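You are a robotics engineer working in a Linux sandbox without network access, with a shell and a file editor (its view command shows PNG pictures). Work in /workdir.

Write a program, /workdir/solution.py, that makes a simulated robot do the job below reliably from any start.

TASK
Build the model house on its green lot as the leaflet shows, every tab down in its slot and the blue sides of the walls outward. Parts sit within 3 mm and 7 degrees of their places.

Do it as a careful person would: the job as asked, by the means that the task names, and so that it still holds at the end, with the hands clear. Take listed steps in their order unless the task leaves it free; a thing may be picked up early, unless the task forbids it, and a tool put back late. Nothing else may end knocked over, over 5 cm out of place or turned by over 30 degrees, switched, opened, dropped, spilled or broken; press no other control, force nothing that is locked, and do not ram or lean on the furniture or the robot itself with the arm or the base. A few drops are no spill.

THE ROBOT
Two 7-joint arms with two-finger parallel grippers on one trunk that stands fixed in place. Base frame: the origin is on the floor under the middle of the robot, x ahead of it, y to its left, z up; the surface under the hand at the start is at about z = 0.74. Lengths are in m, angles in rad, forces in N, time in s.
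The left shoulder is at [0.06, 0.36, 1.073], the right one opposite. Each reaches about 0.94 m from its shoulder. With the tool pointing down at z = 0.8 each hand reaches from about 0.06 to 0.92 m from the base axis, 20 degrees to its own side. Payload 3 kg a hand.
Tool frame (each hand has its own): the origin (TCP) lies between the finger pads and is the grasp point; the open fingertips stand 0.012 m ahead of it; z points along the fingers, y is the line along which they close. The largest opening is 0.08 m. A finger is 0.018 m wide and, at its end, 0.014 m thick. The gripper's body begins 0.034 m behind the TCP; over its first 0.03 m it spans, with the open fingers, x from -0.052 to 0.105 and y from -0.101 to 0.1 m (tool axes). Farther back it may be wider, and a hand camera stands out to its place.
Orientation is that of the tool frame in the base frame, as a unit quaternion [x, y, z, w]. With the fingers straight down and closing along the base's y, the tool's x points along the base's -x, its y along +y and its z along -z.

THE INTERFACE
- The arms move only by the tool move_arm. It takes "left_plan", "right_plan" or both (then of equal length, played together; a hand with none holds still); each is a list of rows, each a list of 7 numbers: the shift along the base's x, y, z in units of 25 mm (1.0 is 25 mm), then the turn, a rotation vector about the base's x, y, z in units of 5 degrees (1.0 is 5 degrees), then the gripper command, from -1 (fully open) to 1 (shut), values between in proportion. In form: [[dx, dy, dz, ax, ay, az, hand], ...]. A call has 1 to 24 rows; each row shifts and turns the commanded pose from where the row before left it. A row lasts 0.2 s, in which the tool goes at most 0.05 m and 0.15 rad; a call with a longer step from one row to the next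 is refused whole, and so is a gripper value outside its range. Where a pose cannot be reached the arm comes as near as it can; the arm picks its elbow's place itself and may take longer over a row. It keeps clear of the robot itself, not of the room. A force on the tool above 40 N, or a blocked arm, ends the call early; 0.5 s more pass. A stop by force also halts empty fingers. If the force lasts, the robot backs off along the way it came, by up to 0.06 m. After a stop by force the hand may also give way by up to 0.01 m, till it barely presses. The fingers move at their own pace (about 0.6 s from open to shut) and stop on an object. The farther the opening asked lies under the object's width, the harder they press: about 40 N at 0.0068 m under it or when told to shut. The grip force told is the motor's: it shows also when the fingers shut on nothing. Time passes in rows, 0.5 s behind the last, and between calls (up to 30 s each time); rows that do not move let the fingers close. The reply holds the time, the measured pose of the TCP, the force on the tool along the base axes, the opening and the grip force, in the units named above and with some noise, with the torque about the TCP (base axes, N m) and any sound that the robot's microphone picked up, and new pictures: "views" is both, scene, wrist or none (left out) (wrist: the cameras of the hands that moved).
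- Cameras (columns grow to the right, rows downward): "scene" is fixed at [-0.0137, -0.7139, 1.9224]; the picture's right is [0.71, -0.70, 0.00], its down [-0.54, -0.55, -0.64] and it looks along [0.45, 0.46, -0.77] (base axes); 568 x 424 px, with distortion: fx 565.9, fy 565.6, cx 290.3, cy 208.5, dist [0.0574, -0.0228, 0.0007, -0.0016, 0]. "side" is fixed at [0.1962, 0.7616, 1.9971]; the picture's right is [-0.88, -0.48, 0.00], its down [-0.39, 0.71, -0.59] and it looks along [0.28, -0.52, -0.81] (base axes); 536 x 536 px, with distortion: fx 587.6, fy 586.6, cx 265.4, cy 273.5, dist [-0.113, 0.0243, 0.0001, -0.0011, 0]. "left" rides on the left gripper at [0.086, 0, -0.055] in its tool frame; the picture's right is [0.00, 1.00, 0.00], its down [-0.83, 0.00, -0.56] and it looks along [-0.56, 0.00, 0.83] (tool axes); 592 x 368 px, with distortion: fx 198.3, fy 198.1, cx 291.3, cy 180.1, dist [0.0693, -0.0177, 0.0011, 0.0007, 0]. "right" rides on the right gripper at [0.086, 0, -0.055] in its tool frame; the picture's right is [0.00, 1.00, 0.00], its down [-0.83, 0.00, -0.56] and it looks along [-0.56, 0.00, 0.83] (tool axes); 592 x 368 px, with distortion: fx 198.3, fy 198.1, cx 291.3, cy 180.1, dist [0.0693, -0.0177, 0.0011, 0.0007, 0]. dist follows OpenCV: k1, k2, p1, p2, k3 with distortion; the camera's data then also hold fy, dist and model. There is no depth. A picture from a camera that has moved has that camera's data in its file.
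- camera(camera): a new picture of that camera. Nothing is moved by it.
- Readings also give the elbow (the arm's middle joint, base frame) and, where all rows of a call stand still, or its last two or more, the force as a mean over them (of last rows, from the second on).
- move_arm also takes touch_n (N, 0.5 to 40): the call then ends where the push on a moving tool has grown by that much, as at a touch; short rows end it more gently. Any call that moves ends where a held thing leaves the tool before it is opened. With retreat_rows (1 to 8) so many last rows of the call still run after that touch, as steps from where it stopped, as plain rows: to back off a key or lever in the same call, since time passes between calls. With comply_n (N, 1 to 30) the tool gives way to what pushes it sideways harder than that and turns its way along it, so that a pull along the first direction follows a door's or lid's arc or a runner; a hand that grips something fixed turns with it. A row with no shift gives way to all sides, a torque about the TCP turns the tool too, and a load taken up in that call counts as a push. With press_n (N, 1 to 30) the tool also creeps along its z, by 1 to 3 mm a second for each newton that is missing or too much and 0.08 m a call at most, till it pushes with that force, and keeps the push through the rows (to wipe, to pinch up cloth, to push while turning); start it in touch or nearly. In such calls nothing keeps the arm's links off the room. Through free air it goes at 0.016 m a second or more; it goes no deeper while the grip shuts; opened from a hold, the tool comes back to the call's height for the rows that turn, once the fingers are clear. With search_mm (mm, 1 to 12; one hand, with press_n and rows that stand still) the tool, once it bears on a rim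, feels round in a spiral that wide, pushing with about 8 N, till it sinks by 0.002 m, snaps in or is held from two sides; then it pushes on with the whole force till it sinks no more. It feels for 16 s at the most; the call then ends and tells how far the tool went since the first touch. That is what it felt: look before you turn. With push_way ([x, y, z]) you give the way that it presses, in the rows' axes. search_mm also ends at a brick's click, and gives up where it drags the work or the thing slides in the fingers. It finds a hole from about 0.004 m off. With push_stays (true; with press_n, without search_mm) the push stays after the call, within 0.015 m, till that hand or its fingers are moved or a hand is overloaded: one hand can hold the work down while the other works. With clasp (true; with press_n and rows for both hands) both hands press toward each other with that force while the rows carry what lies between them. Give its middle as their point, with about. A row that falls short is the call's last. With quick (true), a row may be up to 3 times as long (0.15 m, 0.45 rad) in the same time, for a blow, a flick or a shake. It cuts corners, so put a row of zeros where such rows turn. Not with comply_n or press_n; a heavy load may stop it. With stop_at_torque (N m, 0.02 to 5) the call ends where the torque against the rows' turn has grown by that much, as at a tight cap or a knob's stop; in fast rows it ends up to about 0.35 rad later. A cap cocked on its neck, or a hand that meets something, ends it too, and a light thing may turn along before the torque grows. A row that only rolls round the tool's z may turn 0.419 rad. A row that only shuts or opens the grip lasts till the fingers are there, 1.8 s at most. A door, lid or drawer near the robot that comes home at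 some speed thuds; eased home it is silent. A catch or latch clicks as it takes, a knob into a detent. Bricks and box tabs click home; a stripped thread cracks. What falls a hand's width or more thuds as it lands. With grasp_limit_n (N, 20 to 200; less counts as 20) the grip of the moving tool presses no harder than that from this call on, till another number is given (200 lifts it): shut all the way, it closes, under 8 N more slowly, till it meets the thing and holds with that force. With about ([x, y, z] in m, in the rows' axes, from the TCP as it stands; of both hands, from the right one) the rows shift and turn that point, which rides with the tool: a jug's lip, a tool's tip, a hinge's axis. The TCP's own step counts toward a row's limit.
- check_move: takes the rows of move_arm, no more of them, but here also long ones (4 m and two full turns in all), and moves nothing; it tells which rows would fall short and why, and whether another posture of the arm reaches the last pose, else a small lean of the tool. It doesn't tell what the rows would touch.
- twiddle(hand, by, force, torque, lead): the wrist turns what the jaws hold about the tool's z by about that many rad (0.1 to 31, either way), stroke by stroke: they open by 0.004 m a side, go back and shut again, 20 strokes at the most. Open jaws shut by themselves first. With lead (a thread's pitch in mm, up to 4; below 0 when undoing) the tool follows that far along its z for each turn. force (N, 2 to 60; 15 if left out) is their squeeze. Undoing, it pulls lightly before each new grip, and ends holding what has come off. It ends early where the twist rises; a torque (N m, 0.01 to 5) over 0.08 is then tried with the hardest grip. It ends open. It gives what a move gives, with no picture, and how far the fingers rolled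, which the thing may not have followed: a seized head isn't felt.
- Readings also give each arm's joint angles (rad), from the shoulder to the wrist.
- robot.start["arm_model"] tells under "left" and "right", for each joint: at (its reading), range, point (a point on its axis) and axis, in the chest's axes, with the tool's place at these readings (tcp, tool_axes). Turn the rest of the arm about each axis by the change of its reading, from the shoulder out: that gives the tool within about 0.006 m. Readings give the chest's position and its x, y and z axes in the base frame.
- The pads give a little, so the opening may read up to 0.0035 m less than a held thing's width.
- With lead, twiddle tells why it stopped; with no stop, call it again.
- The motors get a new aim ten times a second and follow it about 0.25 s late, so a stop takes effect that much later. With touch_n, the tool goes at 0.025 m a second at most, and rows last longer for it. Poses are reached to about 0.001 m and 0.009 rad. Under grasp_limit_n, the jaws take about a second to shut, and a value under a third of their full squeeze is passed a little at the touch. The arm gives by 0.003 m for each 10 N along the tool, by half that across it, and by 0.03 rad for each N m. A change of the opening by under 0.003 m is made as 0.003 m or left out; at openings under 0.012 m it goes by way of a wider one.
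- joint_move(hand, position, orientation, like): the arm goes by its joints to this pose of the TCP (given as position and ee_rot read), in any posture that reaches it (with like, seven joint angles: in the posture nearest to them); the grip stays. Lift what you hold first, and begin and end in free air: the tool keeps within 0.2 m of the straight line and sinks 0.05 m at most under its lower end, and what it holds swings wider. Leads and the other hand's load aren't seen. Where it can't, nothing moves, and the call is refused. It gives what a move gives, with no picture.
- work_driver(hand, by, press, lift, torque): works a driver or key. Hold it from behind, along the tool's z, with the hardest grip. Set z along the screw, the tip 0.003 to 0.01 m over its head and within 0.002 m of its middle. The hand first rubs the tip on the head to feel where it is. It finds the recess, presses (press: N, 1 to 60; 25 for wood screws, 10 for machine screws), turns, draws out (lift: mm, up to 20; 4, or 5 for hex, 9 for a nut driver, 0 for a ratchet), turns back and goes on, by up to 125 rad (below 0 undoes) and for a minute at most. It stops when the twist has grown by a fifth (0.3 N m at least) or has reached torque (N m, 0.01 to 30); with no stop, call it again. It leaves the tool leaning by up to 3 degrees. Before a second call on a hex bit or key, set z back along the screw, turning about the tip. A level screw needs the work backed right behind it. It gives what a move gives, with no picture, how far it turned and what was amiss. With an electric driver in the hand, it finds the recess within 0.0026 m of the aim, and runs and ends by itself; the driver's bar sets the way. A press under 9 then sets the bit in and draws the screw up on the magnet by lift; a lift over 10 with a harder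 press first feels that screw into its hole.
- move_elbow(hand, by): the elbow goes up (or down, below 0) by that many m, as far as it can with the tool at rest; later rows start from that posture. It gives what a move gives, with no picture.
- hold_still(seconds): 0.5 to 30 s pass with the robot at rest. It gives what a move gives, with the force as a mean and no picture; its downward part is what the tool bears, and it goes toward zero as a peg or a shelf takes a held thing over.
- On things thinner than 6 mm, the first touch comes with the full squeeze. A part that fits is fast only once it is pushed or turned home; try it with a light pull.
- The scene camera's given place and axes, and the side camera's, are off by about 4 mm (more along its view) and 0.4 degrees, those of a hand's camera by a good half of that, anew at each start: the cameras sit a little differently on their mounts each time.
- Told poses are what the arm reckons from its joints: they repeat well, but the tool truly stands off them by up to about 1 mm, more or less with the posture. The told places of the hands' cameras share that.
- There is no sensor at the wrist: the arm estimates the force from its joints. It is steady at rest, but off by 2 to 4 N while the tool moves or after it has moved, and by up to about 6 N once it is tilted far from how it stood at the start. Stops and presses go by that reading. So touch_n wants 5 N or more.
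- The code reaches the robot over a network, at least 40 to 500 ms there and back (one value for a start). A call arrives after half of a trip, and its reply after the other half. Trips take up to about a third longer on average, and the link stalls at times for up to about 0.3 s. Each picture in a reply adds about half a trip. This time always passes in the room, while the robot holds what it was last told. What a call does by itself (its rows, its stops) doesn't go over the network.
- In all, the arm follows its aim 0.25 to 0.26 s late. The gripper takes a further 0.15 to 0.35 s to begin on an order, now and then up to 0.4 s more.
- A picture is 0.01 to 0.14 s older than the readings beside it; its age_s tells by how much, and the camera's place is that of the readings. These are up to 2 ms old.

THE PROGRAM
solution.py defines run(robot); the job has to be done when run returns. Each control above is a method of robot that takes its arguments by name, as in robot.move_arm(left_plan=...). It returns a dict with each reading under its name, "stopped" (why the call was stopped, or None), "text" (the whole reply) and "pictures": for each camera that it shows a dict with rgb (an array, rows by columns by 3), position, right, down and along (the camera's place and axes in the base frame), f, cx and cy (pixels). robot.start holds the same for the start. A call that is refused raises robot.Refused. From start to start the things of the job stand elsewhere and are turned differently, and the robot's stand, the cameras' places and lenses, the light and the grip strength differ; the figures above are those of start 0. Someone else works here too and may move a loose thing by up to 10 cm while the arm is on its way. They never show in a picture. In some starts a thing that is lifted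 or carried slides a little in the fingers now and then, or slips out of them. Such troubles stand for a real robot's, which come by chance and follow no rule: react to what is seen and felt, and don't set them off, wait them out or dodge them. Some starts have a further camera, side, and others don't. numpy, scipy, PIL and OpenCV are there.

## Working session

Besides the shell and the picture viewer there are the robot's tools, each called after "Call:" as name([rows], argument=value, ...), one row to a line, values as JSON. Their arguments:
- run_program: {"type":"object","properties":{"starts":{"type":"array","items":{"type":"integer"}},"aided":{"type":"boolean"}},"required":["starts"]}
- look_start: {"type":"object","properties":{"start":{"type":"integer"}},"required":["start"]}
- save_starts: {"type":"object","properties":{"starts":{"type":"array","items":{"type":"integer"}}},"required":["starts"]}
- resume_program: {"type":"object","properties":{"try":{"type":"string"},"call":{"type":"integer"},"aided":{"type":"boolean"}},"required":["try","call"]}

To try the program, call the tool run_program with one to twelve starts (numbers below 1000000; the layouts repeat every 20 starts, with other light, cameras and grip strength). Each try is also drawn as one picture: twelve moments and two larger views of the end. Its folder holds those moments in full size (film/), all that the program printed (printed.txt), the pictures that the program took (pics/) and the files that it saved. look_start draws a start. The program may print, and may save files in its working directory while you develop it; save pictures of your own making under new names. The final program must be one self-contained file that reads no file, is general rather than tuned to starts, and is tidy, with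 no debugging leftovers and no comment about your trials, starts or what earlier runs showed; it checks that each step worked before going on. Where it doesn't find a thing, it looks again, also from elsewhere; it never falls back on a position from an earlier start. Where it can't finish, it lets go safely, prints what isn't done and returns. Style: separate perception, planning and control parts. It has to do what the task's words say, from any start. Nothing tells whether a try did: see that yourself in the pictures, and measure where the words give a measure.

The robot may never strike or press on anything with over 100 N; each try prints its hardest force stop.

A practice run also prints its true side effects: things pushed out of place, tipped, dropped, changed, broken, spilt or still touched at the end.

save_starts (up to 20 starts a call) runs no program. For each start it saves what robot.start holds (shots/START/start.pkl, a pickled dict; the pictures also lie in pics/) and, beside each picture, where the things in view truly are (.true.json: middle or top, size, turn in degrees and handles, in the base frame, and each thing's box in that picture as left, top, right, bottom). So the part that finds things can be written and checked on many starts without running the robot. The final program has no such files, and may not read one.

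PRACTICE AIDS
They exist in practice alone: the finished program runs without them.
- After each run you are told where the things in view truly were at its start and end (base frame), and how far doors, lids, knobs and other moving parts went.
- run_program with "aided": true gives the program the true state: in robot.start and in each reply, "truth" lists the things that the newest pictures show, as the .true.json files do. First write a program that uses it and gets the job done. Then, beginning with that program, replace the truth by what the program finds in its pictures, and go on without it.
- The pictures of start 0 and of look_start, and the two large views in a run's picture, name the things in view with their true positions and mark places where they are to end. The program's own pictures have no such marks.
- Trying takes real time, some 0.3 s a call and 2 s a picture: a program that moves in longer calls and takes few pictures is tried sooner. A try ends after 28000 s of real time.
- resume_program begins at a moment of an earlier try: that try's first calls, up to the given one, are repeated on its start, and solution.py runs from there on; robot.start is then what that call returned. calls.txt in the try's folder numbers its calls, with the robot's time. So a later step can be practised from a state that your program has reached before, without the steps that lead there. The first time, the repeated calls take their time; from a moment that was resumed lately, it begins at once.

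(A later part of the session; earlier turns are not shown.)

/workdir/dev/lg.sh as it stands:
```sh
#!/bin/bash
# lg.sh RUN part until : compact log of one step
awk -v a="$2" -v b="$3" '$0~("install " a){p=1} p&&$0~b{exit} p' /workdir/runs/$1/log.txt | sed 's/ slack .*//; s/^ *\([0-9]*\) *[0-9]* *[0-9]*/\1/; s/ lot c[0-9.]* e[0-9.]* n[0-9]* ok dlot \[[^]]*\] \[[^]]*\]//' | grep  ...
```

Call:
run_program(starts=[108,109,110,111,112,113,114,115,118,119,122])

```text
start 108: the program ran to its end; ended at 1289 s after 618 calls; force stops 0; side effects: none; picture: runs/018_start108/film.png
truly, at the start (base frame, m): model lot middle [0.692, -0.042, 0.751], turned -93.0 degrees; notched hall wall middle [0.691, 0.176, 0.778], turned 8.0 degrees; cross wall middle [0.686, 0.21, 0.778], turned 8.0 degrees; cross wall middle [0.681, 0.244, 0.778], turned 8.0 degrees; window wall middle [0.676, 0.277, 0.779], turned 8.0 degrees; door wall middle [0.671, 0.311, 0.779], turned 8.0 degrees; gable wall middle [0.666, 0.344, 0.793], turned 8.0 degrees; gable wall middle [0.661, 0.378, 0.793], turned 8.0 degrees; picket fence middle [0.656, 0.412, 0.764], turned 8.0 degrees; model chimney middle [0.686, -0.242, 0.804], turned -90.0 degrees; model porch middle [0.559, -0.27, 0.766], turned -105.0 degrees; model cypress middle [0.911, -0.27, 0.754], turned 106.0 degrees; model cypress middle [0.541, -0.096, 0.753], turned -128.0 degrees; model cherry tree middle [0.539, -0.506, 0.774], turned 174.0 degrees; model yard sign middle [0.529, -0.363, 0.768], turned 83.0 degrees; model roof middle [0.818, -0.344, 0.764], turned -85.0 degrees
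truly, at the end (base frame, m): model lot middle [0.692, -0.043, 0.751], turned -93.0 degrees; cross wall middle [0.721, -0.066, 0.783], turned 177.0 degrees; window wall middle [0.774, -0.036, 0.785], turned 88.0 degrees; door wall middle [0.67, -0.031, 0.785], turned -93.0 degrees; gable wall middle [0.727, 0.053, 0.798], turned 178.0 degrees; gable wall middle [0.719, -0.121, 0.798], turned -3.0 degrees; picket fence middle [0.601, -0.068, 0.769], turned -93.0 degrees; model chimney middle [0.718, -0.135, 0.809], turned -93.0 degrees; model porch middle [0.656, 0.004, 0.78], turned -93.0 degrees; model cypress middle [0.768, 0.082, 0.801], turned -122.0 degrees; model cypress middle [0.72, 0.084, 0.801], turned 156.0 degrees; model cherry tree middle [0.627, -0.16, 0.787], turned -124.0 degrees; model yard sign middle [0.625, 0.072, 0.781], turned -93.0 degrees; model roof middle [0.723, -0.034, 0.836], turned -93.0 degrees
setback: the cross wall or the lot has shifted
setback: the window wall or the lot has shifted
setback: the gable slipped out of the fingers
setback: the fingers did not close on the cypress
the house is built
calls 618 sim 1289 cpu 134

start 109: the program ran to its end; ended at 1074 s after 516 calls; force stops 0; side effects: none; picture: runs/018_start109/film.png
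truly, at the start (base frame, m): model lot middle [0.656, -0.013, 0.751], turned 176.0 degrees; notched hall wall middle [0.826, 0.194, 0.778], turned 11.0 degrees; cross wall middle [0.819, 0.227, 0.778], turned 11.0 degrees; cross wall middle [0.813, 0.26, 0.778], turned 11.0 degrees; window wall middle [0.806, 0.294, 0.779], turned 11.0 degrees; door wall middle [0.8, 0.327, 0.779], turned 11.0 degrees; gable wall middle [0.793, 0.361, 0.793], turned 11.0 degrees; gable wall middle [0.787, 0.394, 0.793], turned 11.0 degrees; picket fence middle [0.781, 0.427, 0.764], turned 11.0 degrees; model chimney middle [0.675, -0.28, 0.804], turned -91.0 degrees; model porch middle [0.785, -0.288, 0.766], turned -46.0 degrees; model cypress middle [0.666, -0.593, 0.753], turned -129.0 degrees; model cypress middle [0.632, -0.232, 0.753], turned -27.0 degrees; model cherry tree middle [0.76, -0.218, 0.774], turned 17.0 degrees; model yard sign middle [0.514, -0.527, 0.768], turned -83.0 degrees; model roof middle [0.863, -0.42, 0.764], turned 169.0 degrees
truly, at the end (base frame, m): model lot middle [0.656, -0.013, 0.751], turned 176.0 degrees; notched hall wall middle [0.664, -0.043, 0.783], turned 177.0 degrees; cross wall middle [0.696, -0.045, 0.783], turned -94.0 degrees; cross wall middle [0.632, -0.041, 0.783], turned -94.0 degrees; window wall middle [0.661, -0.095, 0.785], turned -4.0 degrees; door wall middle [0.668, 0.008, 0.785], turned 176.0 degrees; gable wall middle [0.751, -0.049, 0.799], turned 86.0 degrees; gable wall middle [0.577, -0.038, 0.798], turned -94.0 degrees; picket fence middle [0.631, 0.079, 0.769], turned -4.0 degrees; model chimney middle [0.564, -0.037, 0.809], turned 177.0 degrees; model porch middle [0.703, 0.023, 0.78], turned -3.0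 degrees; model cypress middle [0.783, -0.043, 0.801], turned 82.0 degrees; model cypress middle [0.779, -0.091, 0.801], turned -157.0 degrees; model cherry tree middle [0.54, 0.055, 0.787], turned 113.0 degrees; model yard sign middle [0.771, 0.052, 0.781], turned 176.0 degrees; model roof middle [0.666, -0.043, 0.836], turned 177.0 degrees
setback: the fence is not seen to be seated
the house is built
calls 516 sim 1074 cpu 127

start 110: the program ran to its end; ended at 1137 s after 509 calls; force stops 0; side effects: none; picture: runs/018_start110/film.png
truly, at the start (base frame, m): model lot middle [0.598, -0.028, 0.751], turned 1.0 degrees; notched hall wall middle [0.68, 0.179, 0.778], turned 20.0 degrees; cross wall middle [0.669, 0.21, 0.778], turned 20.0 degrees; cross wall middle [0.657, 0.242, 0.778], turned 20.0 degrees; window wall middle [0.645, 0.274, 0.779], turned 20.0 degrees; door wall middle [0.633, 0.306, 0.779], turned 20.0 degrees; gable wall middle [0.622, 0.338, 0.793], turned 20.0 degrees; gable wall middle [0.61, 0.37, 0.793], turned 20.0 degrees; picket fence middle [0.598, 0.402, 0.764], turned 20.0 degrees; model chimney middle [0.565, -0.21, 0.804], turned -90.0 degrees; model porch middle [0.402, -0.378, 0.766], turned 70.0 degrees; model cypress middle [0.595, -0.525, 0.753], turned 166.0 degrees; model cypress middle [0.501, -0.311, 0.756], turned -96.0 degrees; model cherry tree middle [0.427, -0.223, 0.774], turned 57.0 degrees; model yard sign middle [0.446, -0.426, 0.768], turned -179.0 degrees; model roof middle [0.869, -0.372, 0.764], turned -118.0 degrees
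truly, at the end (base frame, m): model lot middle [0.598, -0.028, 0.751], turned 1.0 degrees; notched hall wall middle [0.588, 0.002, 0.783], turned 1.0 degrees; cross wall middle [0.556, 0.001, 0.783], turned -89.0 degrees; cross wall middle [0.62, 0.003, 0.783], turned -89.0 degrees; window wall middle [0.587, 0.054, 0.785], turned -179.0 degrees; door wall middle [0.589, -0.05, 0.785], turned 1.0 degrees; gable wall middle [0.501, 0.0, 0.798], turned -89.0 degrees; gable wall middle [0.675, 0.003, 0.798], turned 91.0 degrees; picket fence middle [0.63, -0.117, 0.769], turned 1.0 degrees; model chimney middle [0.689, 0.004, 0.809], turned 1.0 degrees; model porch middle [0.554, -0.066, 0.78], turned -179.0 degrees; model cypress middle [0.469, 0.039, 0.801], turned -31.0 degrees; model cypress middle [0.47, -0.009, 0.801], turned -94.0 degrees; model cherry tree middle [0.72, -0.086, 0.787], turned 0.0 degrees; model yard sign middle [0.489, -0.102, 0.781], turned 2.0 degrees; model roof middle [0.589, 0.002, 0.836], turned 1.0 degrees
setback: the fence or the lot has shifted
the house is built
calls 509 sim 1137 cpu 132

start 111: the program ran to its end; ended at 1062 s after 498 calls; force stops 0; side effects: none; picture: runs/018_start111/film.png
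truly, at the start (base frame, m): model lot middle [0.696, 0.084, 0.751], turned 10.0 degrees; notched hall wall middle [0.677, 0.264, 0.778], turned 9.0 degrees; cross wall middle [0.672, 0.298, 0.778], turned 9.0 degrees; cross wall middle [0.667, 0.331, 0.778], turned 9.0 degrees; window wall middle [0.661, 0.365, 0.779], turned 9.0 degrees; door wall middle [0.656, 0.399, 0.779], turned 9.0 degrees; gable wall middle [0.651, 0.432, 0.793], turned 9.0 degrees; gable wall middle [0.646, 0.466, 0.793], turned 9.0 degrees; picket fence middle [0.641, 0.499, 0.764], turned 9.0 degrees; model chimney middle [0.665, -0.16, 0.804], turned -90.0 degrees; model porch middle [0.518, -0.294, 0.766], turned 71.0 degrees; model cypress middle [0.752, -0.109, 0.753], turned 90.0 degrees; model cypress middle [0.663, -0.486, 0.753], turned -6.0 degrees; model cherry tree middle [0.665, -0.371, 0.782], turned -90.0 degrees; model yard sign middle [0.474, -0.071, 0.768], turned -18.0 degrees; model roof middle [0.818, -0.278, 0.764], turned -63.0 degrees
truly, at the end (base frame, m): model lot middle [0.696, 0.084, 0.751], turned 10.0 degrees; notched hall wall middle [0.681, 0.112, 0.783], turned 10.0 degrees; cross wall middle [0.65, 0.106, 0.783], turned -80.0 degrees; cross wall middle [0.712, 0.117, 0.783], turned -80.0 degrees; window wall middle [0.672, 0.163, 0.785], turned -170.0 degrees; door wall middle [0.69, 0.061, 0.785], turned 10.0 degrees; gable wall middle [0.595, 0.097, 0.798], turned -80.0 degrees; gable wall middle [0.767, 0.127, 0.798], turned 100.0 degrees; picket fence middle [0.741, 0.001, 0.769], turned 10.0 degrees; model chimney middle [0.78, 0.129, 0.809], turned -170.0 degrees; model porch middle [0.658, 0.039, 0.78], turned 10.0 degrees; model cypress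 middle [0.566, 0.084, 0.801], turned -69.0 degrees; model cypress middle [0.558, 0.131, 0.801], turned 81.0 degrees; model cherry tree middle [0.825, 0.046, 0.787], turned -170.0 degrees; model yard sign middle [0.599, -0.006, 0.781], turned 10.0 degrees; model roof middle [0.682, 0.112, 0.836], turned 10.0 degrees
the house is built
calls 498 sim 1062 cpu 129

start 112: the program ran to its end; ended at 1324 s after 556 calls; force stops 0; side effects: none; picture: runs/018_start112/film.png
truly, at the start (base frame, m): model lot middle [0.713, 0.002, 0.751], turned -87.0 degrees; notched hall wall middle [0.683, 0.241, 0.778], turned 29.0 degrees; cross wall middle [0.667, 0.271, 0.778], turned 29.0 degrees; cross wall middle [0.651, 0.3, 0.778], turned 29.0 degrees; window wall middle [0.634, 0.33, 0.779], turned 29.0 degrees; door wall middle [0.618, 0.36, 0.779], turned 29.0 degrees; gable wall middle [0.602, 0.39, 0.793], turned 29.0 degrees; gable wall middle [0.586, 0.42, 0.793], turned 29.0 degrees; picket fence middle [0.569, 0.45, 0.764], turned 29.0 degrees; model chimney middle [0.64, -0.227, 0.804], turned -91.0 degrees; model porch middle [0.543, -0.487, 0.766], turned -6.0 degrees; model cypress middle [0.527, -0.081, 0.753], turned 65.0 degrees; model cypress middle [0.666, -0.545, 0.753], turned -17.0 degrees; model cherry tree middle [0.465, -0.274, 0.774], turned 132.0 degrees; model yard sign middle [0.563, -0.554, 0.768], turned -51.0 degrees; model roof middle [0.884, -0.354, 0.764], turned -104.0 degrees
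truly, at the end (base frame, m): model lot middle [0.713, 0.002, 0.751], turned -87.0 degrees; notched hall wall middle [0.743, 0.013, 0.783], turned 93.0 degrees; cross wall middle [0.741, 0.045, 0.783], turned -177.0 degrees; cross wall middle [0.745, -0.019, 0.783], turned -177.0 degrees; window wall middle [0.795, 0.016, 0.785], turned 93.0 degrees; door wall middle [0.691, 0.01, 0.785], turned -87.0 degrees; gable wall middle [0.738, 0.1, 0.798], turned -177.0 degrees; gable wall middle [0.748, -0.074, 0.798], turned 3.0 degrees; picket fence middle [0.625, -0.033, 0.769], turned -87.0 degrees; model chimney middle [0.748, -0.087, 0.809], turned -87.0 degrees; model porch middle [0.673, 0.045, 0.78], turned -87.0 degrees; model cypress middle [0.728, 0.13, 0.801], turned -30.0 degrees; model cypress middle [0.777, 0.133, 0.801], turned 81.0 degrees; model cherry tree middle [0.66, -0.121, 0.787], turned 174.0 degrees; model yard sign middle [0.636, 0.108, 0.781], turned -87.0 degrees; model roof middle [0.743, 0.013, 0.836], turned -87.0 degrees
setback: the gable or the lot has shifted
setback: there was no room to take the roof
the house is built
calls 556 sim 1323 cpu 134

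start 113: the program ran to its end; ended at 1113 s after 505 calls; force stops 0; side effects: none; picture: runs/018_start113/film.png
truly, at the start (base frame, m): model lot middle [0.568, 0.058, 0.751], turned 178.0 degrees; notched hall wall middle [0.681, 0.296, 0.778], turned 2.0 degrees; cross wall middle [0.68, 0.33, 0.778], turned 2.0 degrees; cross wall middle [0.679, 0.364, 0.778], turned 2.0 degrees; window wall middle [0.677, 0.398, 0.779], turned 2.0 degrees; door wall middle [0.676, 0.432, 0.779], turned 2.0 degrees; gable wall middle [0.675, 0.466, 0.793], turned 2.0 degrees; gable wall middle [0.674, 0.5, 0.793], turned 2.0 degrees; picket fence middle [0.672, 0.534, 0.764], turned 2.0 degrees; model chimney middle [0.565, -0.16, 0.804], turned -90.0 degrees; model porch middle [0.799, -0.061, 0.766], turned 61.0 degrees; model cypress middle [0.493, -0.228, 0.753], turned -154.0 degrees; model cypress middle [0.57, -0.502, 0.753], turned 152.0 degrees; model cherry tree middle [0.436, -0.354, 0.774], turned 73.0 degrees; model yard sign middle [0.637, -0.148, 0.768], turned -18.0 degrees; model roof middle [0.775, -0.378, 0.764], turned 23.0 degrees
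truly, at the end (base frame, m): model lot middle [0.569, 0.058, 0.751], turned 178.0 degrees; notched hall wall middle [0.578, 0.028, 0.783], turned -2.0 degrees; cross wall middle [0.61, 0.027, 0.783], turned -92.0 degrees; cross wall middle [0.546, 0.028, 0.783], turned -92.0 degrees; window wall middle [0.576, -0.024, 0.785], turned -2.0 degrees; door wall middle [0.579, 0.079, 0.785], turned 178.0 degrees; gable wall middle [0.665, 0.024, 0.798], turned 88.0 degrees; gable wall middle [0.491, 0.031, 0.798], turned -92.0 degrees; picket fence middle [0.542, 0.149, 0.769], turned -2.0 degrees; model chimney middle [0.477, 0.031, 0.809], turned 178.0 degrees; model porch middle [0.615, 0.095, 0.78], turned -2.0 degrees; model cypress middle [0.696, 0.032, 0.801], turned -51.0 degrees; model cypress middle [0.694, -0.016, 0.801], turned 113.0 degrees; model cherry tree middle [0.451, 0.122, 0.787], turned 168.0 degrees; model yard sign middle [0.682, 0.126, 0.781], turned 178.0 degrees; model roof middle [0.577, 0.028, 0.836], turned 178.0 degrees
the house is built
calls 505 sim 1112 cpu 115

start 114: the program ran to its end; ended at 1259 s after 609 calls; force stops 0; side effects: none; picture: runs/018_start114/film.png
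truly, at the start (base frame, m): model lot middle [0.696, 0.054, 0.751], turned -97.0 degrees; notched hall wall middle [0.749, 0.281, 0.778], turned 2.0 degrees; cross wall middle [0.748, 0.315, 0.778], turned 2.0 degrees; cross wall middle [0.747, 0.349, 0.778], turned 2.0 degrees; window wall middle [0.746, 0.383, 0.779], turned 2.0 degrees; door wall middle [0.745, 0.417, 0.779], turned 2.0 degrees; gable wall middle [0.744, 0.451, 0.793], turned 2.0 degrees; gable wall middle [0.743, 0.485, 0.793], turned 2.0 degrees; picket fence middle [0.742, 0.519, 0.764], turned 2.0 degrees; model chimney middle [0.68, -0.153, 0.804], turned -89.0 degrees; model porch middle [0.491, -0.128, 0.766], turned 97.0 degrees; model cypress middle [0.602, -0.263, 0.753], turned -117.0 degrees; model cypress middle [0.629, -0.351, 0.753], turned 29.0 degrees; model cherry tree middle [0.821, -0.412, 0.774], turned 168.0 degrees; model yard sign middle [0.563, -0.412, 0.768], turned 116.0 degrees; model roof middle [0.879, -0.284, 0.764], turned -172.0 degrees
truly, at the end (base frame, m): model lot middle [0.697, 0.054, 0.751], turned -97.0 degrees; notched hall wall middle [0.728, 0.06, 0.783], turned -97.0 degrees; cross wall middle [0.731, 0.092, 0.783], turned -7.0 degrees; cross wall middle [0.723, 0.029, 0.783], turned 173.0 degrees; window wall middle [0.779, 0.054, 0.785], turned 83.0 degrees; door wall middle [0.676, 0.067, 0.785], turned -97.0 degrees; gable wall middle [0.738, 0.146, 0.798], turned 173.0 degrees; gable wall middle [0.717, -0.026, 0.798], turned -7.0 degrees; picket fence middle [0.604, 0.035, 0.769], turned -97.0 degrees; model chimney middle [0.715, -0.04, 0.809], turned -97.0 degrees; model porch middle [0.664, 0.103, 0.78], turned -97.0 degrees; model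 cypress middle [0.734, 0.178, 0.801], turned -11.0 degrees; model cypress middle [0.781, 0.172, 0.801], turned -131.0 degrees; model cherry tree middle [0.622, -0.057, 0.787], turned -170.0 degrees; model yard sign middle [0.638, 0.173, 0.781], turned -97.0 degrees; model roof middle [0.728, 0.059, 0.836], turned -97.0 degrees
setback: the cypress does not go in as it is held
setback: the cypress does not go in as it is held
setback: the cypress does not go in as it is held
setback: the cypress has to be taken anew
the house is built
calls 609 sim 1259 cpu 140

start 115: the program ran to its end; ended at 1256 s after 591 calls; force stops 0; side effects: none; picture: runs/018_start115/film.png
truly, at the start (base frame, m): model lot middle [0.589, -0.037, 0.751], turned -17.0 degrees; notched hall wall middle [0.693, 0.186, 0.778], turned 0.0 degrees; cross wall middle [0.692, 0.22, 0.778], turned 0.0 degrees; cross wall middle [0.692, 0.254, 0.778], turned 0.0 degrees; window wall middle [0.692, 0.288, 0.779], turned 0.0 degrees; door wall middle [0.692, 0.322, 0.779], turned 0.0 degrees; gable wall middle [0.692, 0.356, 0.793], turned 0.0 degrees; gable wall middle [0.692, 0.39, 0.793], turned 0.0 degrees; picket fence middle [0.692, 0.424, 0.764], turned 0.0 degrees; model chimney middle [0.572, -0.288, 0.804], turned -88.0 degrees; model porch middle [0.506, -0.55, 0.76], turned 166.0 degrees; model cypress middle [0.514, -0.587, 0.753], turned -158.0 degrees; model cypress middle [0.531, -0.479, 0.753], turned -172.0 degrees; model cherry tree middle [0.381, -0.306, 0.774], turned -162.0 degrees; model yard sign middle [0.645, -0.575, 0.745], turned 100.0 degrees; model roof middle [0.81, -0.448, 0.764], turned 157.0 degrees
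truly, at the end (base frame, m): model lot middle [0.589, -0.037, 0.751], turned -17.0 degrees; notched hall wall middle [0.588, -0.006, 0.783], turned -17.0 degrees; cross wall middle [0.557, 0.003, 0.783], turned -107.0 degrees; cross wall middle [0.619, -0.015, 0.783], turned -107.0 degrees; window wall middle [0.603, 0.044, 0.785], turned 163.0 degrees; door wall middle [0.573, -0.056, 0.785], turned -17.0 degrees; gable wall middle [0.505, 0.019, 0.798], turned -107.0 degrees; gable wall middle [0.671, -0.031, 0.798], turned 73.0 degrees; picket fence middle [0.592, -0.132, 0.769], turned -17.0 degrees; model chimney middle [0.684, -0.034, 0.809], turned -17.0 degrees; model porch middle [0.535, -0.061, 0.78], turned 163.0 degrees; model cypress middle [0.473, 0.02, 0.801], turned -101.0 degrees; model cypress middle [0.487, 0.067, 0.801], turned 98.0 degrees; model cherry tree middle [0.687, -0.129, 0.787], turned 165.0 degrees; model yard sign middle [0.462, -0.074, 0.781], turned -17.0 degrees; model roof middle [0.588, -0.006, 0.836], turned -17.0 degrees
setback: the roof is not seen where it was
setback: there was no room to take the cypress
setback: there was no room to take the cypress
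the house is built
calls 591 sim 1256 cpu 145

start 118: the program ran to its end; ended at 1064 s after 490 calls; force stops 0; side effects: none; picture: runs/018_start118/film.png
truly, at the start (base frame, m): model lot middle [0.646, -0.003, 0.751], turned -89.0 degrees; notched hall wall middle [0.624, 0.216, 0.778], turned -11.0 degrees; cross wall middle [0.63, 0.25, 0.778], turned -11.0 degrees; cross wall middle [0.636, 0.283, 0.778], turned -11.0 degrees; window wall middle [0.643, 0.317, 0.779], turned -11.0 degrees; door wall middle [0.649, 0.35, 0.779], turned -11.0 degrees; gable wall middle [0.655, 0.383, 0.793], turned -11.0 degrees; gable wall middle [0.662, 0.417, 0.793], turned -11.0 degrees; picket fence middle [0.668, 0.45, 0.764], turned -11.0 degrees; model chimney middle [0.615, -0.21, 0.804], turned -90.0 degrees; model porch middle [0.677, -0.339, 0.766], turned -89.0 degrees; model cypress middle [0.523, -0.282, 0.753], turned -126.0 degrees; model cypress middle [0.428, -0.479, 0.753], turned -4.0 degrees; model cherry tree middle [0.416, -0.406, 0.774], turned 133.0 degrees; model yard sign middle [0.869, -0.091, 0.768], turned 163.0 degrees; model roof middle [0.837, -0.345, 0.764], turned -121.0 degrees
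truly, at the end (base frame, m): model lot middle [0.646, -0.003, 0.751], turned -89.0 degrees; notched hall wall middle [0.676, 0.007, 0.783], turned -89.0 degrees; cross wall middle [0.676, 0.039, 0.783], turned 1.0 degrees; cross wall middle [0.677, -0.025, 0.783], turned 1.0 degrees; window wall middle [0.728, 0.008, 0.785], turned 91.0 degrees; door wall middle [0.624, 0.007, 0.785], turned -90.0 degrees; gable wall middle [0.675, 0.095, 0.799], turned -179.0 degrees; gable wall middle [0.677, -0.08, 0.798], turned 1.0 degrees; picket fence middle [0.557, -0.034, 0.769], turned -89.0 degrees; model chimney middle [0.677, -0.094, 0.809], turned -89.0 degrees; model porch middle [0.608, 0.041, 0.78], turned -90.0 degrees; model cypress middle [0.715, 0.125, 0.801], turned -19.0 degrees; model cypress middle [0.667, 0.125, 0.801], turned 27.0 degrees; model cherry tree middle [0.588, -0.123, 0.787], turned 142.0 degrees; model yard sign middle [0.573, 0.107, 0.781], turned -90.0 degrees; model roof middle [0.676, 0.006, 0.836], turned -89.0 degrees
the house is built
calls 490 sim 1064 cpu 118

start 119: the program ran to its end; ended at 1290 s after 554 calls; force stops 0; side effects: none; picture: runs/018_start119/film.png
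truly, at the start (base frame, m): model lot middle [0.623, -0.078, 0.751], turned -166.0 degrees; notched hall wall middle [0.677, 0.142, 0.778], turned 7.0 degrees; cross wall middle [0.673, 0.176, 0.778], turned 7.0 degrees; cross wall middle [0.669, 0.21, 0.778], turned 7.0 degrees; window wall middle [0.665, 0.243, 0.779], turned 7.0 degrees; door wall middle [0.661, 0.277, 0.779], turned 7.0 degrees; gable wall middle [0.656, 0.311, 0.793], turned 7.0 degrees; gable wall middle [0.652, 0.345, 0.793], turned 7.0 degrees; picket fence middle [0.648, 0.378, 0.764], turned 7.0 degrees; model chimney middle [0.665, -0.31, 0.804], turned -90.0 degrees; model porch middle [0.522, -0.393, 0.766], turned 158.0 degrees; model cypress middle [0.836, -0.187, 0.753], turned -51.0 degrees; model cypress middle [0.606, -0.558, 0.756], turned -72.0 degrees; model cherry tree middle [0.749, -0.502, 0.774], turned 179.0 degrees; model yard sign middle [0.56, -0.463, 0.768], turned -77.0 degrees; model roof middle [0.888, -0.483, 0.764], turned -105.0 degrees
truly, at the end (base frame, m): model lot middle [0.623, -0.078, 0.751], turned -166.0 degrees; notched hall wall middle [0.641, -0.104, 0.783], turned -166.0 degrees; cross wall middle [0.672, -0.096, 0.783], turned -76.0 degrees; cross wall middle [0.61, -0.112, 0.783], turned -76.0 degrees; window wall middle [0.653, -0.155, 0.785], turned 14.0 degrees; door wall middle [0.628, -0.054, 0.785], turned -165.0 degrees; gable wall middle [0.725, -0.083, 0.798], turned 105.0 degrees; gable wall middle [0.556, -0.126, 0.798], turned -76.0 degrees; picket fence middle [0.572, 0.002, 0.769], turned 14.0 degrees; model chimney middle [0.543, -0.129, 0.809], turned -166.0 degrees; model porch middle [0.658, -0.03, 0.78], turned -165.0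 degrees; model cypress middle [0.753, -0.067, 0.801], turned -45.0 degrees; model cypress middle [0.765, -0.114, 0.801], turned 93.0 degrees; model cherry tree middle [0.492, -0.049, 0.787], turned -94.0 degrees; model yard sign middle [0.714, 0.02, 0.781], turned -166.0 degrees; model roof middle [0.641, -0.104, 0.836], turned -166.0 degrees
setback: there was no room to take the roof
setback: there was no room to take the roof
setback: the cherry tree is not seen where it was
setback: there was no room to take the cypress
the house is built
calls 554 sim 1290 cpu 135

start 122: the program ran to its end; ended at 1462 s after 603 calls; force stops 0; side effects: none; picture: runs/018_start122/film.png
truly, at the start (base frame, m): model lot middle [0.674, 0.11, 0.751], turned 162.0 degrees; notched hall wall middle [0.687, 0.354, 0.778], turned -8.0 degrees; cross wall middle [0.692, 0.387, 0.778], turned -8.0 degrees; cross wall middle [0.697, 0.421, 0.778], turned -8.0 degrees; window wall middle [0.701, 0.455, 0.779], turned -8.0 degrees; door wall middle [0.706, 0.488, 0.779], turned -8.0 degrees; gable wall middle [0.711, 0.522, 0.793], turned -8.0 degrees; gable wall middle [0.716, 0.556, 0.793], turned -8.0 degrees; picket fence middle [0.72, 0.589, 0.764], turned -8.0 degrees; model chimney middle [0.615, -0.11, 0.804], turned -90.0 degrees; model porch middle [0.538, -0.411, 0.766], turned 90.0 degrees; model cypress middle [0.693, -0.156, 0.756], turned -93.0 degrees; model cypress middle [0.545, -0.308, 0.754], turned -112.0 degrees; model cherry tree middle [0.517, -0.18, 0.774], turned 148.0 degrees; model yard sign middle [0.725, -0.385, 0.768], turned 56.0 degrees; model roof middle [0.775, -0.215, 0.764], turned -86.0 degrees
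truly, at the end (base frame, m): model lot middle [0.674, 0.11, 0.751], turned 162.0 degrees; notched hall wall middle [0.675, 0.079, 0.783], turned -18.0 degrees; cross wall middle [0.705, 0.069, 0.783], turned -108.0 degrees; cross wall middle [0.644, 0.088, 0.783], turned -108.0 degrees; window wall middle [0.659, 0.029, 0.785], turned -18.0 degrees; door wall middle [0.69, 0.129, 0.785], turned 162.0 degrees; gable wall middle [0.757, 0.052, 0.798], turned 72.0 degrees; gable wall middle [0.592, 0.106, 0.798], turned -108.0 degrees; picket fence middle [0.673, 0.205, 0.769], turned -18.0 degrees; model chimney middle [0.579, 0.11, 0.809], turned -18.0 degrees; model porch middle [0.729, 0.133, 0.78], turned -18.0 degrees; model cypress middle [0.79, 0.05, 0.801], turned 106.0 degrees; model cypress middle [0.774, 0.004, 0.801], turned 44.0 degrees; model cherry tree middle [0.579, 0.205, 0.787], turned 152.0 degrees; model yard sign middle [0.802, 0.145, 0.781], turned 162.0 degrees; model roof middle [0.675, 0.079, 0.836], turned 162.0 degrees
setback: the porch has to be taken anew
setback: the porch is not seen where it was
setback: the sign has to be taken anew
setback: the fence is not seen to be seated
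the house is built
calls 603 sim 1462 cpu 183
```

```bash
cd /workdir && dev/lg.sh 018_start114 cypress "install sign" | cut -c1-130 | grep -v "absent" | head -90
```

```text
356 install cypress
363   search cypress v2 c2.7 e0.87 n3382 ok at [ 629. -351.  752.] z[ 48. -88.  -0.] 
363  pick right tilt30 g[ 9.   2.4 20.6] o35
363  pick_up cypress
366   confirm True c2.8 e0.87 n3704 ok [0.3 0.5 0. ] [ 0.   0.  -0.2] 
369   take w24.4 F[-0.4  0.5  0.9]
370  place NONE
370  hand_over right
377   fit_in_hand c2.4 e0.89 n8878 ok in tool [-1.  -0.1 -0.8] [0.2 0.8 0.2] 
380   take w24.4 F[-1.3 -0.8  1.9]
383  place left tilt7 k9 c0.4
383  insert left
388   post_observer d(tool) [202. 243. 111.]
390   fit_in_hand c2.8 e0.78 n6113 ok in tool [ 1.9  0.2 -0.2] [-0.2  1.3  0. ] 
390   fit_with_lot part c2.8 e0.78 n6143 ok seat [ 8.4  8.3 22.8] [ 0.9 -1.3  0. ]
392    feel left TOUCH left [ 0.2 -0.3 11.3] [0.1 0.2 0. ] F[0.5 0.1 1.5] w24.4
394   fit_in_hand c2.8 e0.66 n6095 ok in tool [-0.1 -0.3 -0. ] [ 0.4 -0.  -0.1] 
394   fit_with_lot part c2.8 e0.68 n6099 ok seat [-0.3 -0.2  8.3] [ 0.4  0.4 -0. ]
397   fit_in_hand c2.8 e0.71 n6112 ok in tool [-0.2  0.2 -0.2] [-0.2 -0.   0. ] 
397   fit_with_lot part c2.8 e0.73 n6112 ok seat [-0.  -0.6 22. ] [ 0.3  0.2 -0. ]
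400   fit_in_hand c2.7 e0.72 n6152 ok in tool [ 0.7 -0.  -0.1] [-0.   0.5  0. ] 
400   fit_with_lot part c2.7 e0.74 n6199 ok seat [ 6.1  6.6 21.5] [ 0.1 -0.5 -0. ]
402    feel left TOUCH left [ 0.3  0.6 11.3] [ 0.2  0.4 -0.1] F[0.9 0.4 0.9] w24.4
404   fit_in_hand c2.8 e0.62 n6172 ok in tool [0.6 0.4 0.1] [-0.4  0.4  0.1] 
404   fit_with_lot part c2.7 e0.67 n6305 ok seat [2.3 1.8 7.8] [ 1.1 -1.1 -0. ]
407   fit_in_hand c2.7 e0.73 n6200 ok in tool [-2.3 -0.3  0.2] [ 0.3 -1.6 -0. ] 
407   fit_with_lot part c2.8 e0.74 n6163 ok seat [-0.5 -0.6 22.4] [-0.4  0.5 -0. ]
410   fit_in_hand c2.7 e0.71 n6172 ok in tool [ 0.3 -0.2 -0.1] [ 0.1  0.2 -0. ] 
410   fit_with_lot part c2.8 e0.70 n6171 ok seat [ 5.1  5.9 22. ] [ 0.1 -0.1  0. ]
412    feel left TOUCH left [ 0.4 -0.4 11.3] [ 0.1 -0.   0. ] F[0.4 1.2 0.1] w24.4
414   fit_in_hand c2.8 e0.66 n6113 ok in tool [-0.4 -0.2  0.1] [ 0.1 -0.3 -0. ] 
414   fit_with_lot part c2.8 e0.68 n6118 ok seat [-0.6 -0.7  8.2] [-0.   0.3  0. ]
415 SAY setback: the cypress does not go in as it is held
415 install cypress
415  place left tilt9 k9 c0.3
415  insert left
418   unwind right 0.19->0.11 [ 0.1 -0.8 -0.4  2.6 -0.3  1.3 -0.1]
420   post_observer d(tool) [229. -27.  62.]
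422   fit_in_hand c2.7 e0.75 n6744 ok in tool [0.4 0.  0.1] [0.  0.4 0. ] 
422   fit_with_lot part c2.7 e0.76 n6747 ok seat [ 6.4  6.4 21.5] [ 0.1 -0.5  0. ]
424    feel left TOUCH left [-0.2  0.8 10.8] [-0.1 -0.1 -0. ] F[-0.3  0.6  0.4] w24.4
426   fit_in_hand c2.7 e0.73 n6550 ok in tool [-0.   0.1  0.1] [-0.  -0.1  0. ] 
426   fit_with_lot part c2.7 e0.72 n6532 ok seat [0.3 0.2 7.9] [-0.4  0.3  0. ]
429   fit_in_hand c2.7 e0.75 n6661 ok in tool [-0.1  0.2 -0.1] [-0.2  0.   0. ] 
429   fit_with_lot part c2.7 e0.76 n6680 ok seat [-0.3 -0.9 22.2] [-0.6  0.2 -0. ]
432   fit_in_hand c2.7 e0.73 n6705 ok in tool [ 0.4  0.2 -0. ] [-0.1  0.3  0. ] 
432   fit_with_lot part c2.7 e0.75 n6716 ok seat [ 5.7  6.1 22.1] [ 0.  -0.1 -0. ]
434    feel left TOUCH left [-0.2 -0.1 11.5] [ 0.1 -0.1  0. ] F[0.  1.1 2.6] w24.4
436   fit_in_hand c2.7 e0.65 n6552 ok in tool [-0.  -0.1  0.1] [-0.  0. -0.] 
436   fit_with_lot part c2.7 e0.71 n6524 ok seat [-0.3  0.2  8.3] [-0.1  0.3  0. ]
439   fit_in_hand c2.7 e0.70 n6709 ok in tool [0.1 0.1 0.1] [0.  0.1 0. ] 
439   fit_with_lot part c2.7 e0.77 n6700 ok seat [-0.8 -0.2 22.1] [-0.1  0.3 -0. ]
442   fit_in_hand c2.7 e0.78 n6739 ok in tool [ 0.3 -0.2 -0.2] [0.1 0.4 0. ] 
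442   fit_with_lot part c2.7 e0.77 n6736 ok seat [ 5.4  6.3 22.1] [ 0.3 -0.1 -0. ]
444    feel left TOUCH left [ 0.1 -0.3 11.1] [ 0.3  0.3 -0.2] F[-0.8 -0.2  1.4] w24.4
446   fit_in_hand c2.6 e0.66 n6561 ok in tool [ 1.1  0.8 -0. ] [-0.8  0.7  0.1] 
446   fit_with_lot part c2.6 e0.67 n6662 ok seat [2.4 1.4 8.1] [ 1.  -1.6  0. ]
447 SAY setback: the cypress does not go in as it is held
447 install cypress
447  place left tilt11 k9 c0.3
447  insert left
451   post_observer d(tool) [282. 109. 145.]
453   fit_in_hand c2.6 e0.58 n6453 ok in tool [-1. -0.  0.] [ 0.1 -0.7  0. ] 
453   fit_with_lot part c2.6 e0.60 n6437 ok seat [ 5.1  5.4 22. ] [-0.6  0.4  0. ]
455    feel left TOUCH left [-0.3 -0.4 11.2] [-0.  -0.2 -0.1] F[-0.7 -0.4  2.2] w24.4
457   fit_in_hand c2.7 e0.66 n6379 ok in tool [-0.   0.1  0.2] [-0.1 -0.1  0. ] 
457   fit_with_lot part c2.7 e0.66 n6313 ok seat [-0.6 -0.9  8.3] [-0.6 -0.  -0. ]
460   fit_in_hand c2.8 e0.73 n6238 ok in tool [-1.3 -0.4 -0.2] [ 0.4 -0.8 -0.1] 
460   fit_with_lot part c2.8 e0.75 n6228 ok seat [-2.2 -0.9 21.4] [-0.9  1.   0. ]
463   fit_in_hand c2.8 e0.73 n6279 ok in tool [0.7 0.1 0. ] [0.  0.5 0. ] 
463   fit_with_lot part c2.7 e0.75 n6301 ok seat [ 6.1  6.2 22. ] [ 0.4 -0.   0. ]
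465    feel left TOUCH left [ 0.3  0.3 11.3] [ 0.  -0.   0.1] F[ 1.3 -0.8  0.4] w24.4
467   fit_in_hand c2.7 e0.61 n6317 ok in tool [0.9 0.9 0. ] [-1.   0.5  0.2] 
467   fit_with_lot part c2.7 e0.61 n6312 ok seat [2.5 0.  8.1] [-0.5 -1.4 -0. ]
470   fit_in_hand c2.8 e0.72 n6291 ok in tool [-0.9 -1.   0.1] [ 0.9 -0.6 -0.2] 
470   fit_with_lot part c2.8 e0.71 n6262 ok seat [-0.6 -0.3 21.9] [-0.3  0.   0. ]
473   fit_in_hand c2.7 e0.72 n6323 ok in tool [ 0.1 -0.3 -0.4] [ 0.1  0.1 -0. ] 
473   fit_with_lot part c2.7 e0.76 n6335 ok seat [ 6.3  6.7 21.4] [ 0.6 -0.2  0. ]
475    feel left TOUCH left [ 0.1 -0.5 11.5] [ 0.1  0.2 -0.1] F[ 0.1 -1.7  1.6] w24.4
477   fit_in_hand c2.8 e0.66 n6233 ok in tool [-0.6 -0.1  0.1] [ 0.2 -0.4 -0. ] 
477   fit_with_lot part c2.8 e0.68 n6195 ok seat [-1.1 -0.8  8.4] [-0.1  0.7 -0. ]
478 SAY setback: the cypress does not go in as it is held
478 install cypress
478  place left tilt9 k9 c0.3
478  put_down cypress
478   place left tilt9 k20 c3.7
484 SAY setback: the cypress has to be taken anew
484 install cypress
490   search cypress v2 c2.3 e0.90 n2677 ok at [519. 404. 788.] z[ -0.  -0. 100.] 
490  pick left tilt0 g[ 0.  0. 62.] o40
```

```bash
cd /workdir && grep -B9 -A8 "did not close" runs/018_start108/log.txt | sed 's/ slack .*//' | cut -c1-150; dev/lg.sh 018_start122 porch "install chimney" | cut -c1-130 | grep -v "absent"
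```

```text
 492  1014  104 install cypress
 492  1014  104  locate cypress
 494  1020  104   raise_elbow left 0.08->0.05
 498  1026  104   search cypress v2 c2.4 e0.90 n3415 ok at [540. -95. 753.] z[-79.  61.   0.] 
 498  1026  105  pick left tilt30 g[ 4.7  8.1 67.4] o33
 498  1026  105  pick_up cypress
 502  1039  105   confirm True c2.7 e0.85 n1369 ok [0.1 0.1 0. ] [ 0.  0. -0.] 
 503  1043  105   feel left - left [ 0.2 -0.1 -0.3] [-0.  0.  0.] F[-0.9  0.4 -0.6] w33.5
 504  1045  105   feel left - left [-0.5  0.5  0. ] [-0.  0.  0.] F[ 1.3 -0.7  0.4] w33.5
 505  1046  105 SAY setback: the fingers did not close on the cypress
 505  1046  105 recover Setback('the fingers did not close on the cypress')
 507  1049  105 install cypress
 507  1049  105  locate cypress
 513  1059  106   raise_elbow left 0.10->0.00
 514  1059  106   search cypress v2 c2.6 e0.91 n3347 ok at [ 545. -107.  753.] z[-73.  68.  -7.] 
 514  1059  110  pick right tilt12 g[ 3.7  1.  35. ] o35
 514  1059  110  pick_up cypress
 518  1073  110   confirm True c2.6 e0.89 n3905 ok [-0.1  0.   0.1] [-0.  -0.  -0.2] 
 519  1077  110   feel right - left [ 0.6 -0.1  0.5] [ 0.2  0.  -0.1] F[1.5 0.5 1.7] w34.7
224 install porch
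230   search porch v2 c2.7 e0.65 n4055 ok at [ 538. -412.  766.] z[ -0.   0. 100.] 
230  pick NONE
230  pick right tilt15 g[ 0.  0. 21.] o54
230  pick_up porch
233   confirm True c2.7 e0.89 n5276 ok [ 0.2 -0.2 -0.1] [ 0.  -0.2 -0.1] 
236   take w37.6 F[ 0.9 -1.2 -0.6]
237  place NONE
237  put_down porch
237   place right tilt15 k5 c1.9
242 SAY setback: the porch has to be taken anew
242 install porch
249   search porch v2 c2.5 e0.78 n4311 ok at [425. -50. 766.] z[ -1.   1. 100.] 
249  pick left tilt7 g[ 0. -5. 41.] o58
249  pick_up porch
255   confirm False c2.6 e0.55 n3261 BAD [0. 0. 0.] [0. 0. 0.] 
255 SAY setback: the porch is not seen where it was
255 install porch
260   search porch v2 c2.3 e0.67 n3472 ok at [425. -51. 766.] z[ -1.   1. 100.] 
260  pick left tilt1 g[ 0.  5. 41.] o58
260  pick_up porch
263   confirm True c2.5 e0.78 n3160 ok [-0.3  0.1 -0.1] [ 0.1 -0.  -0.3] 
266   take w41.2 F[ 0.8 -0.5  0.6]
267  place left tilt0 k1 c0.1
267  insert left
270   post_observer d(tool) [ 228. -147.  197.]
272   fit_in_hand c2.4 e0.86 n5271 ok in tool [ 1.3  0.4 -0.1] [-0.1  0.8 -0. ] 
272   fit_with_lot part c2.4 e0.86 n5268 ok seat [ 0.5 15.4 22. ] [ 1.1 -0.2  0.1]
277   fit_in_hand c2.5 e0.87 n4946 ok in tool [-0.2  0.1 -0.2] [-0.   0.2  0. ] 
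277   fit_with_lot part c2.6 e0.87 n4913 ok seat [0.2 0.1 0.1] [ 0.3  0.  -0.3]
281  fit_with_lot part c2.5 e0.82 n3438 ok seat [-0.1  0.   0.1] [ 0.  -0.1 -0.1]
```

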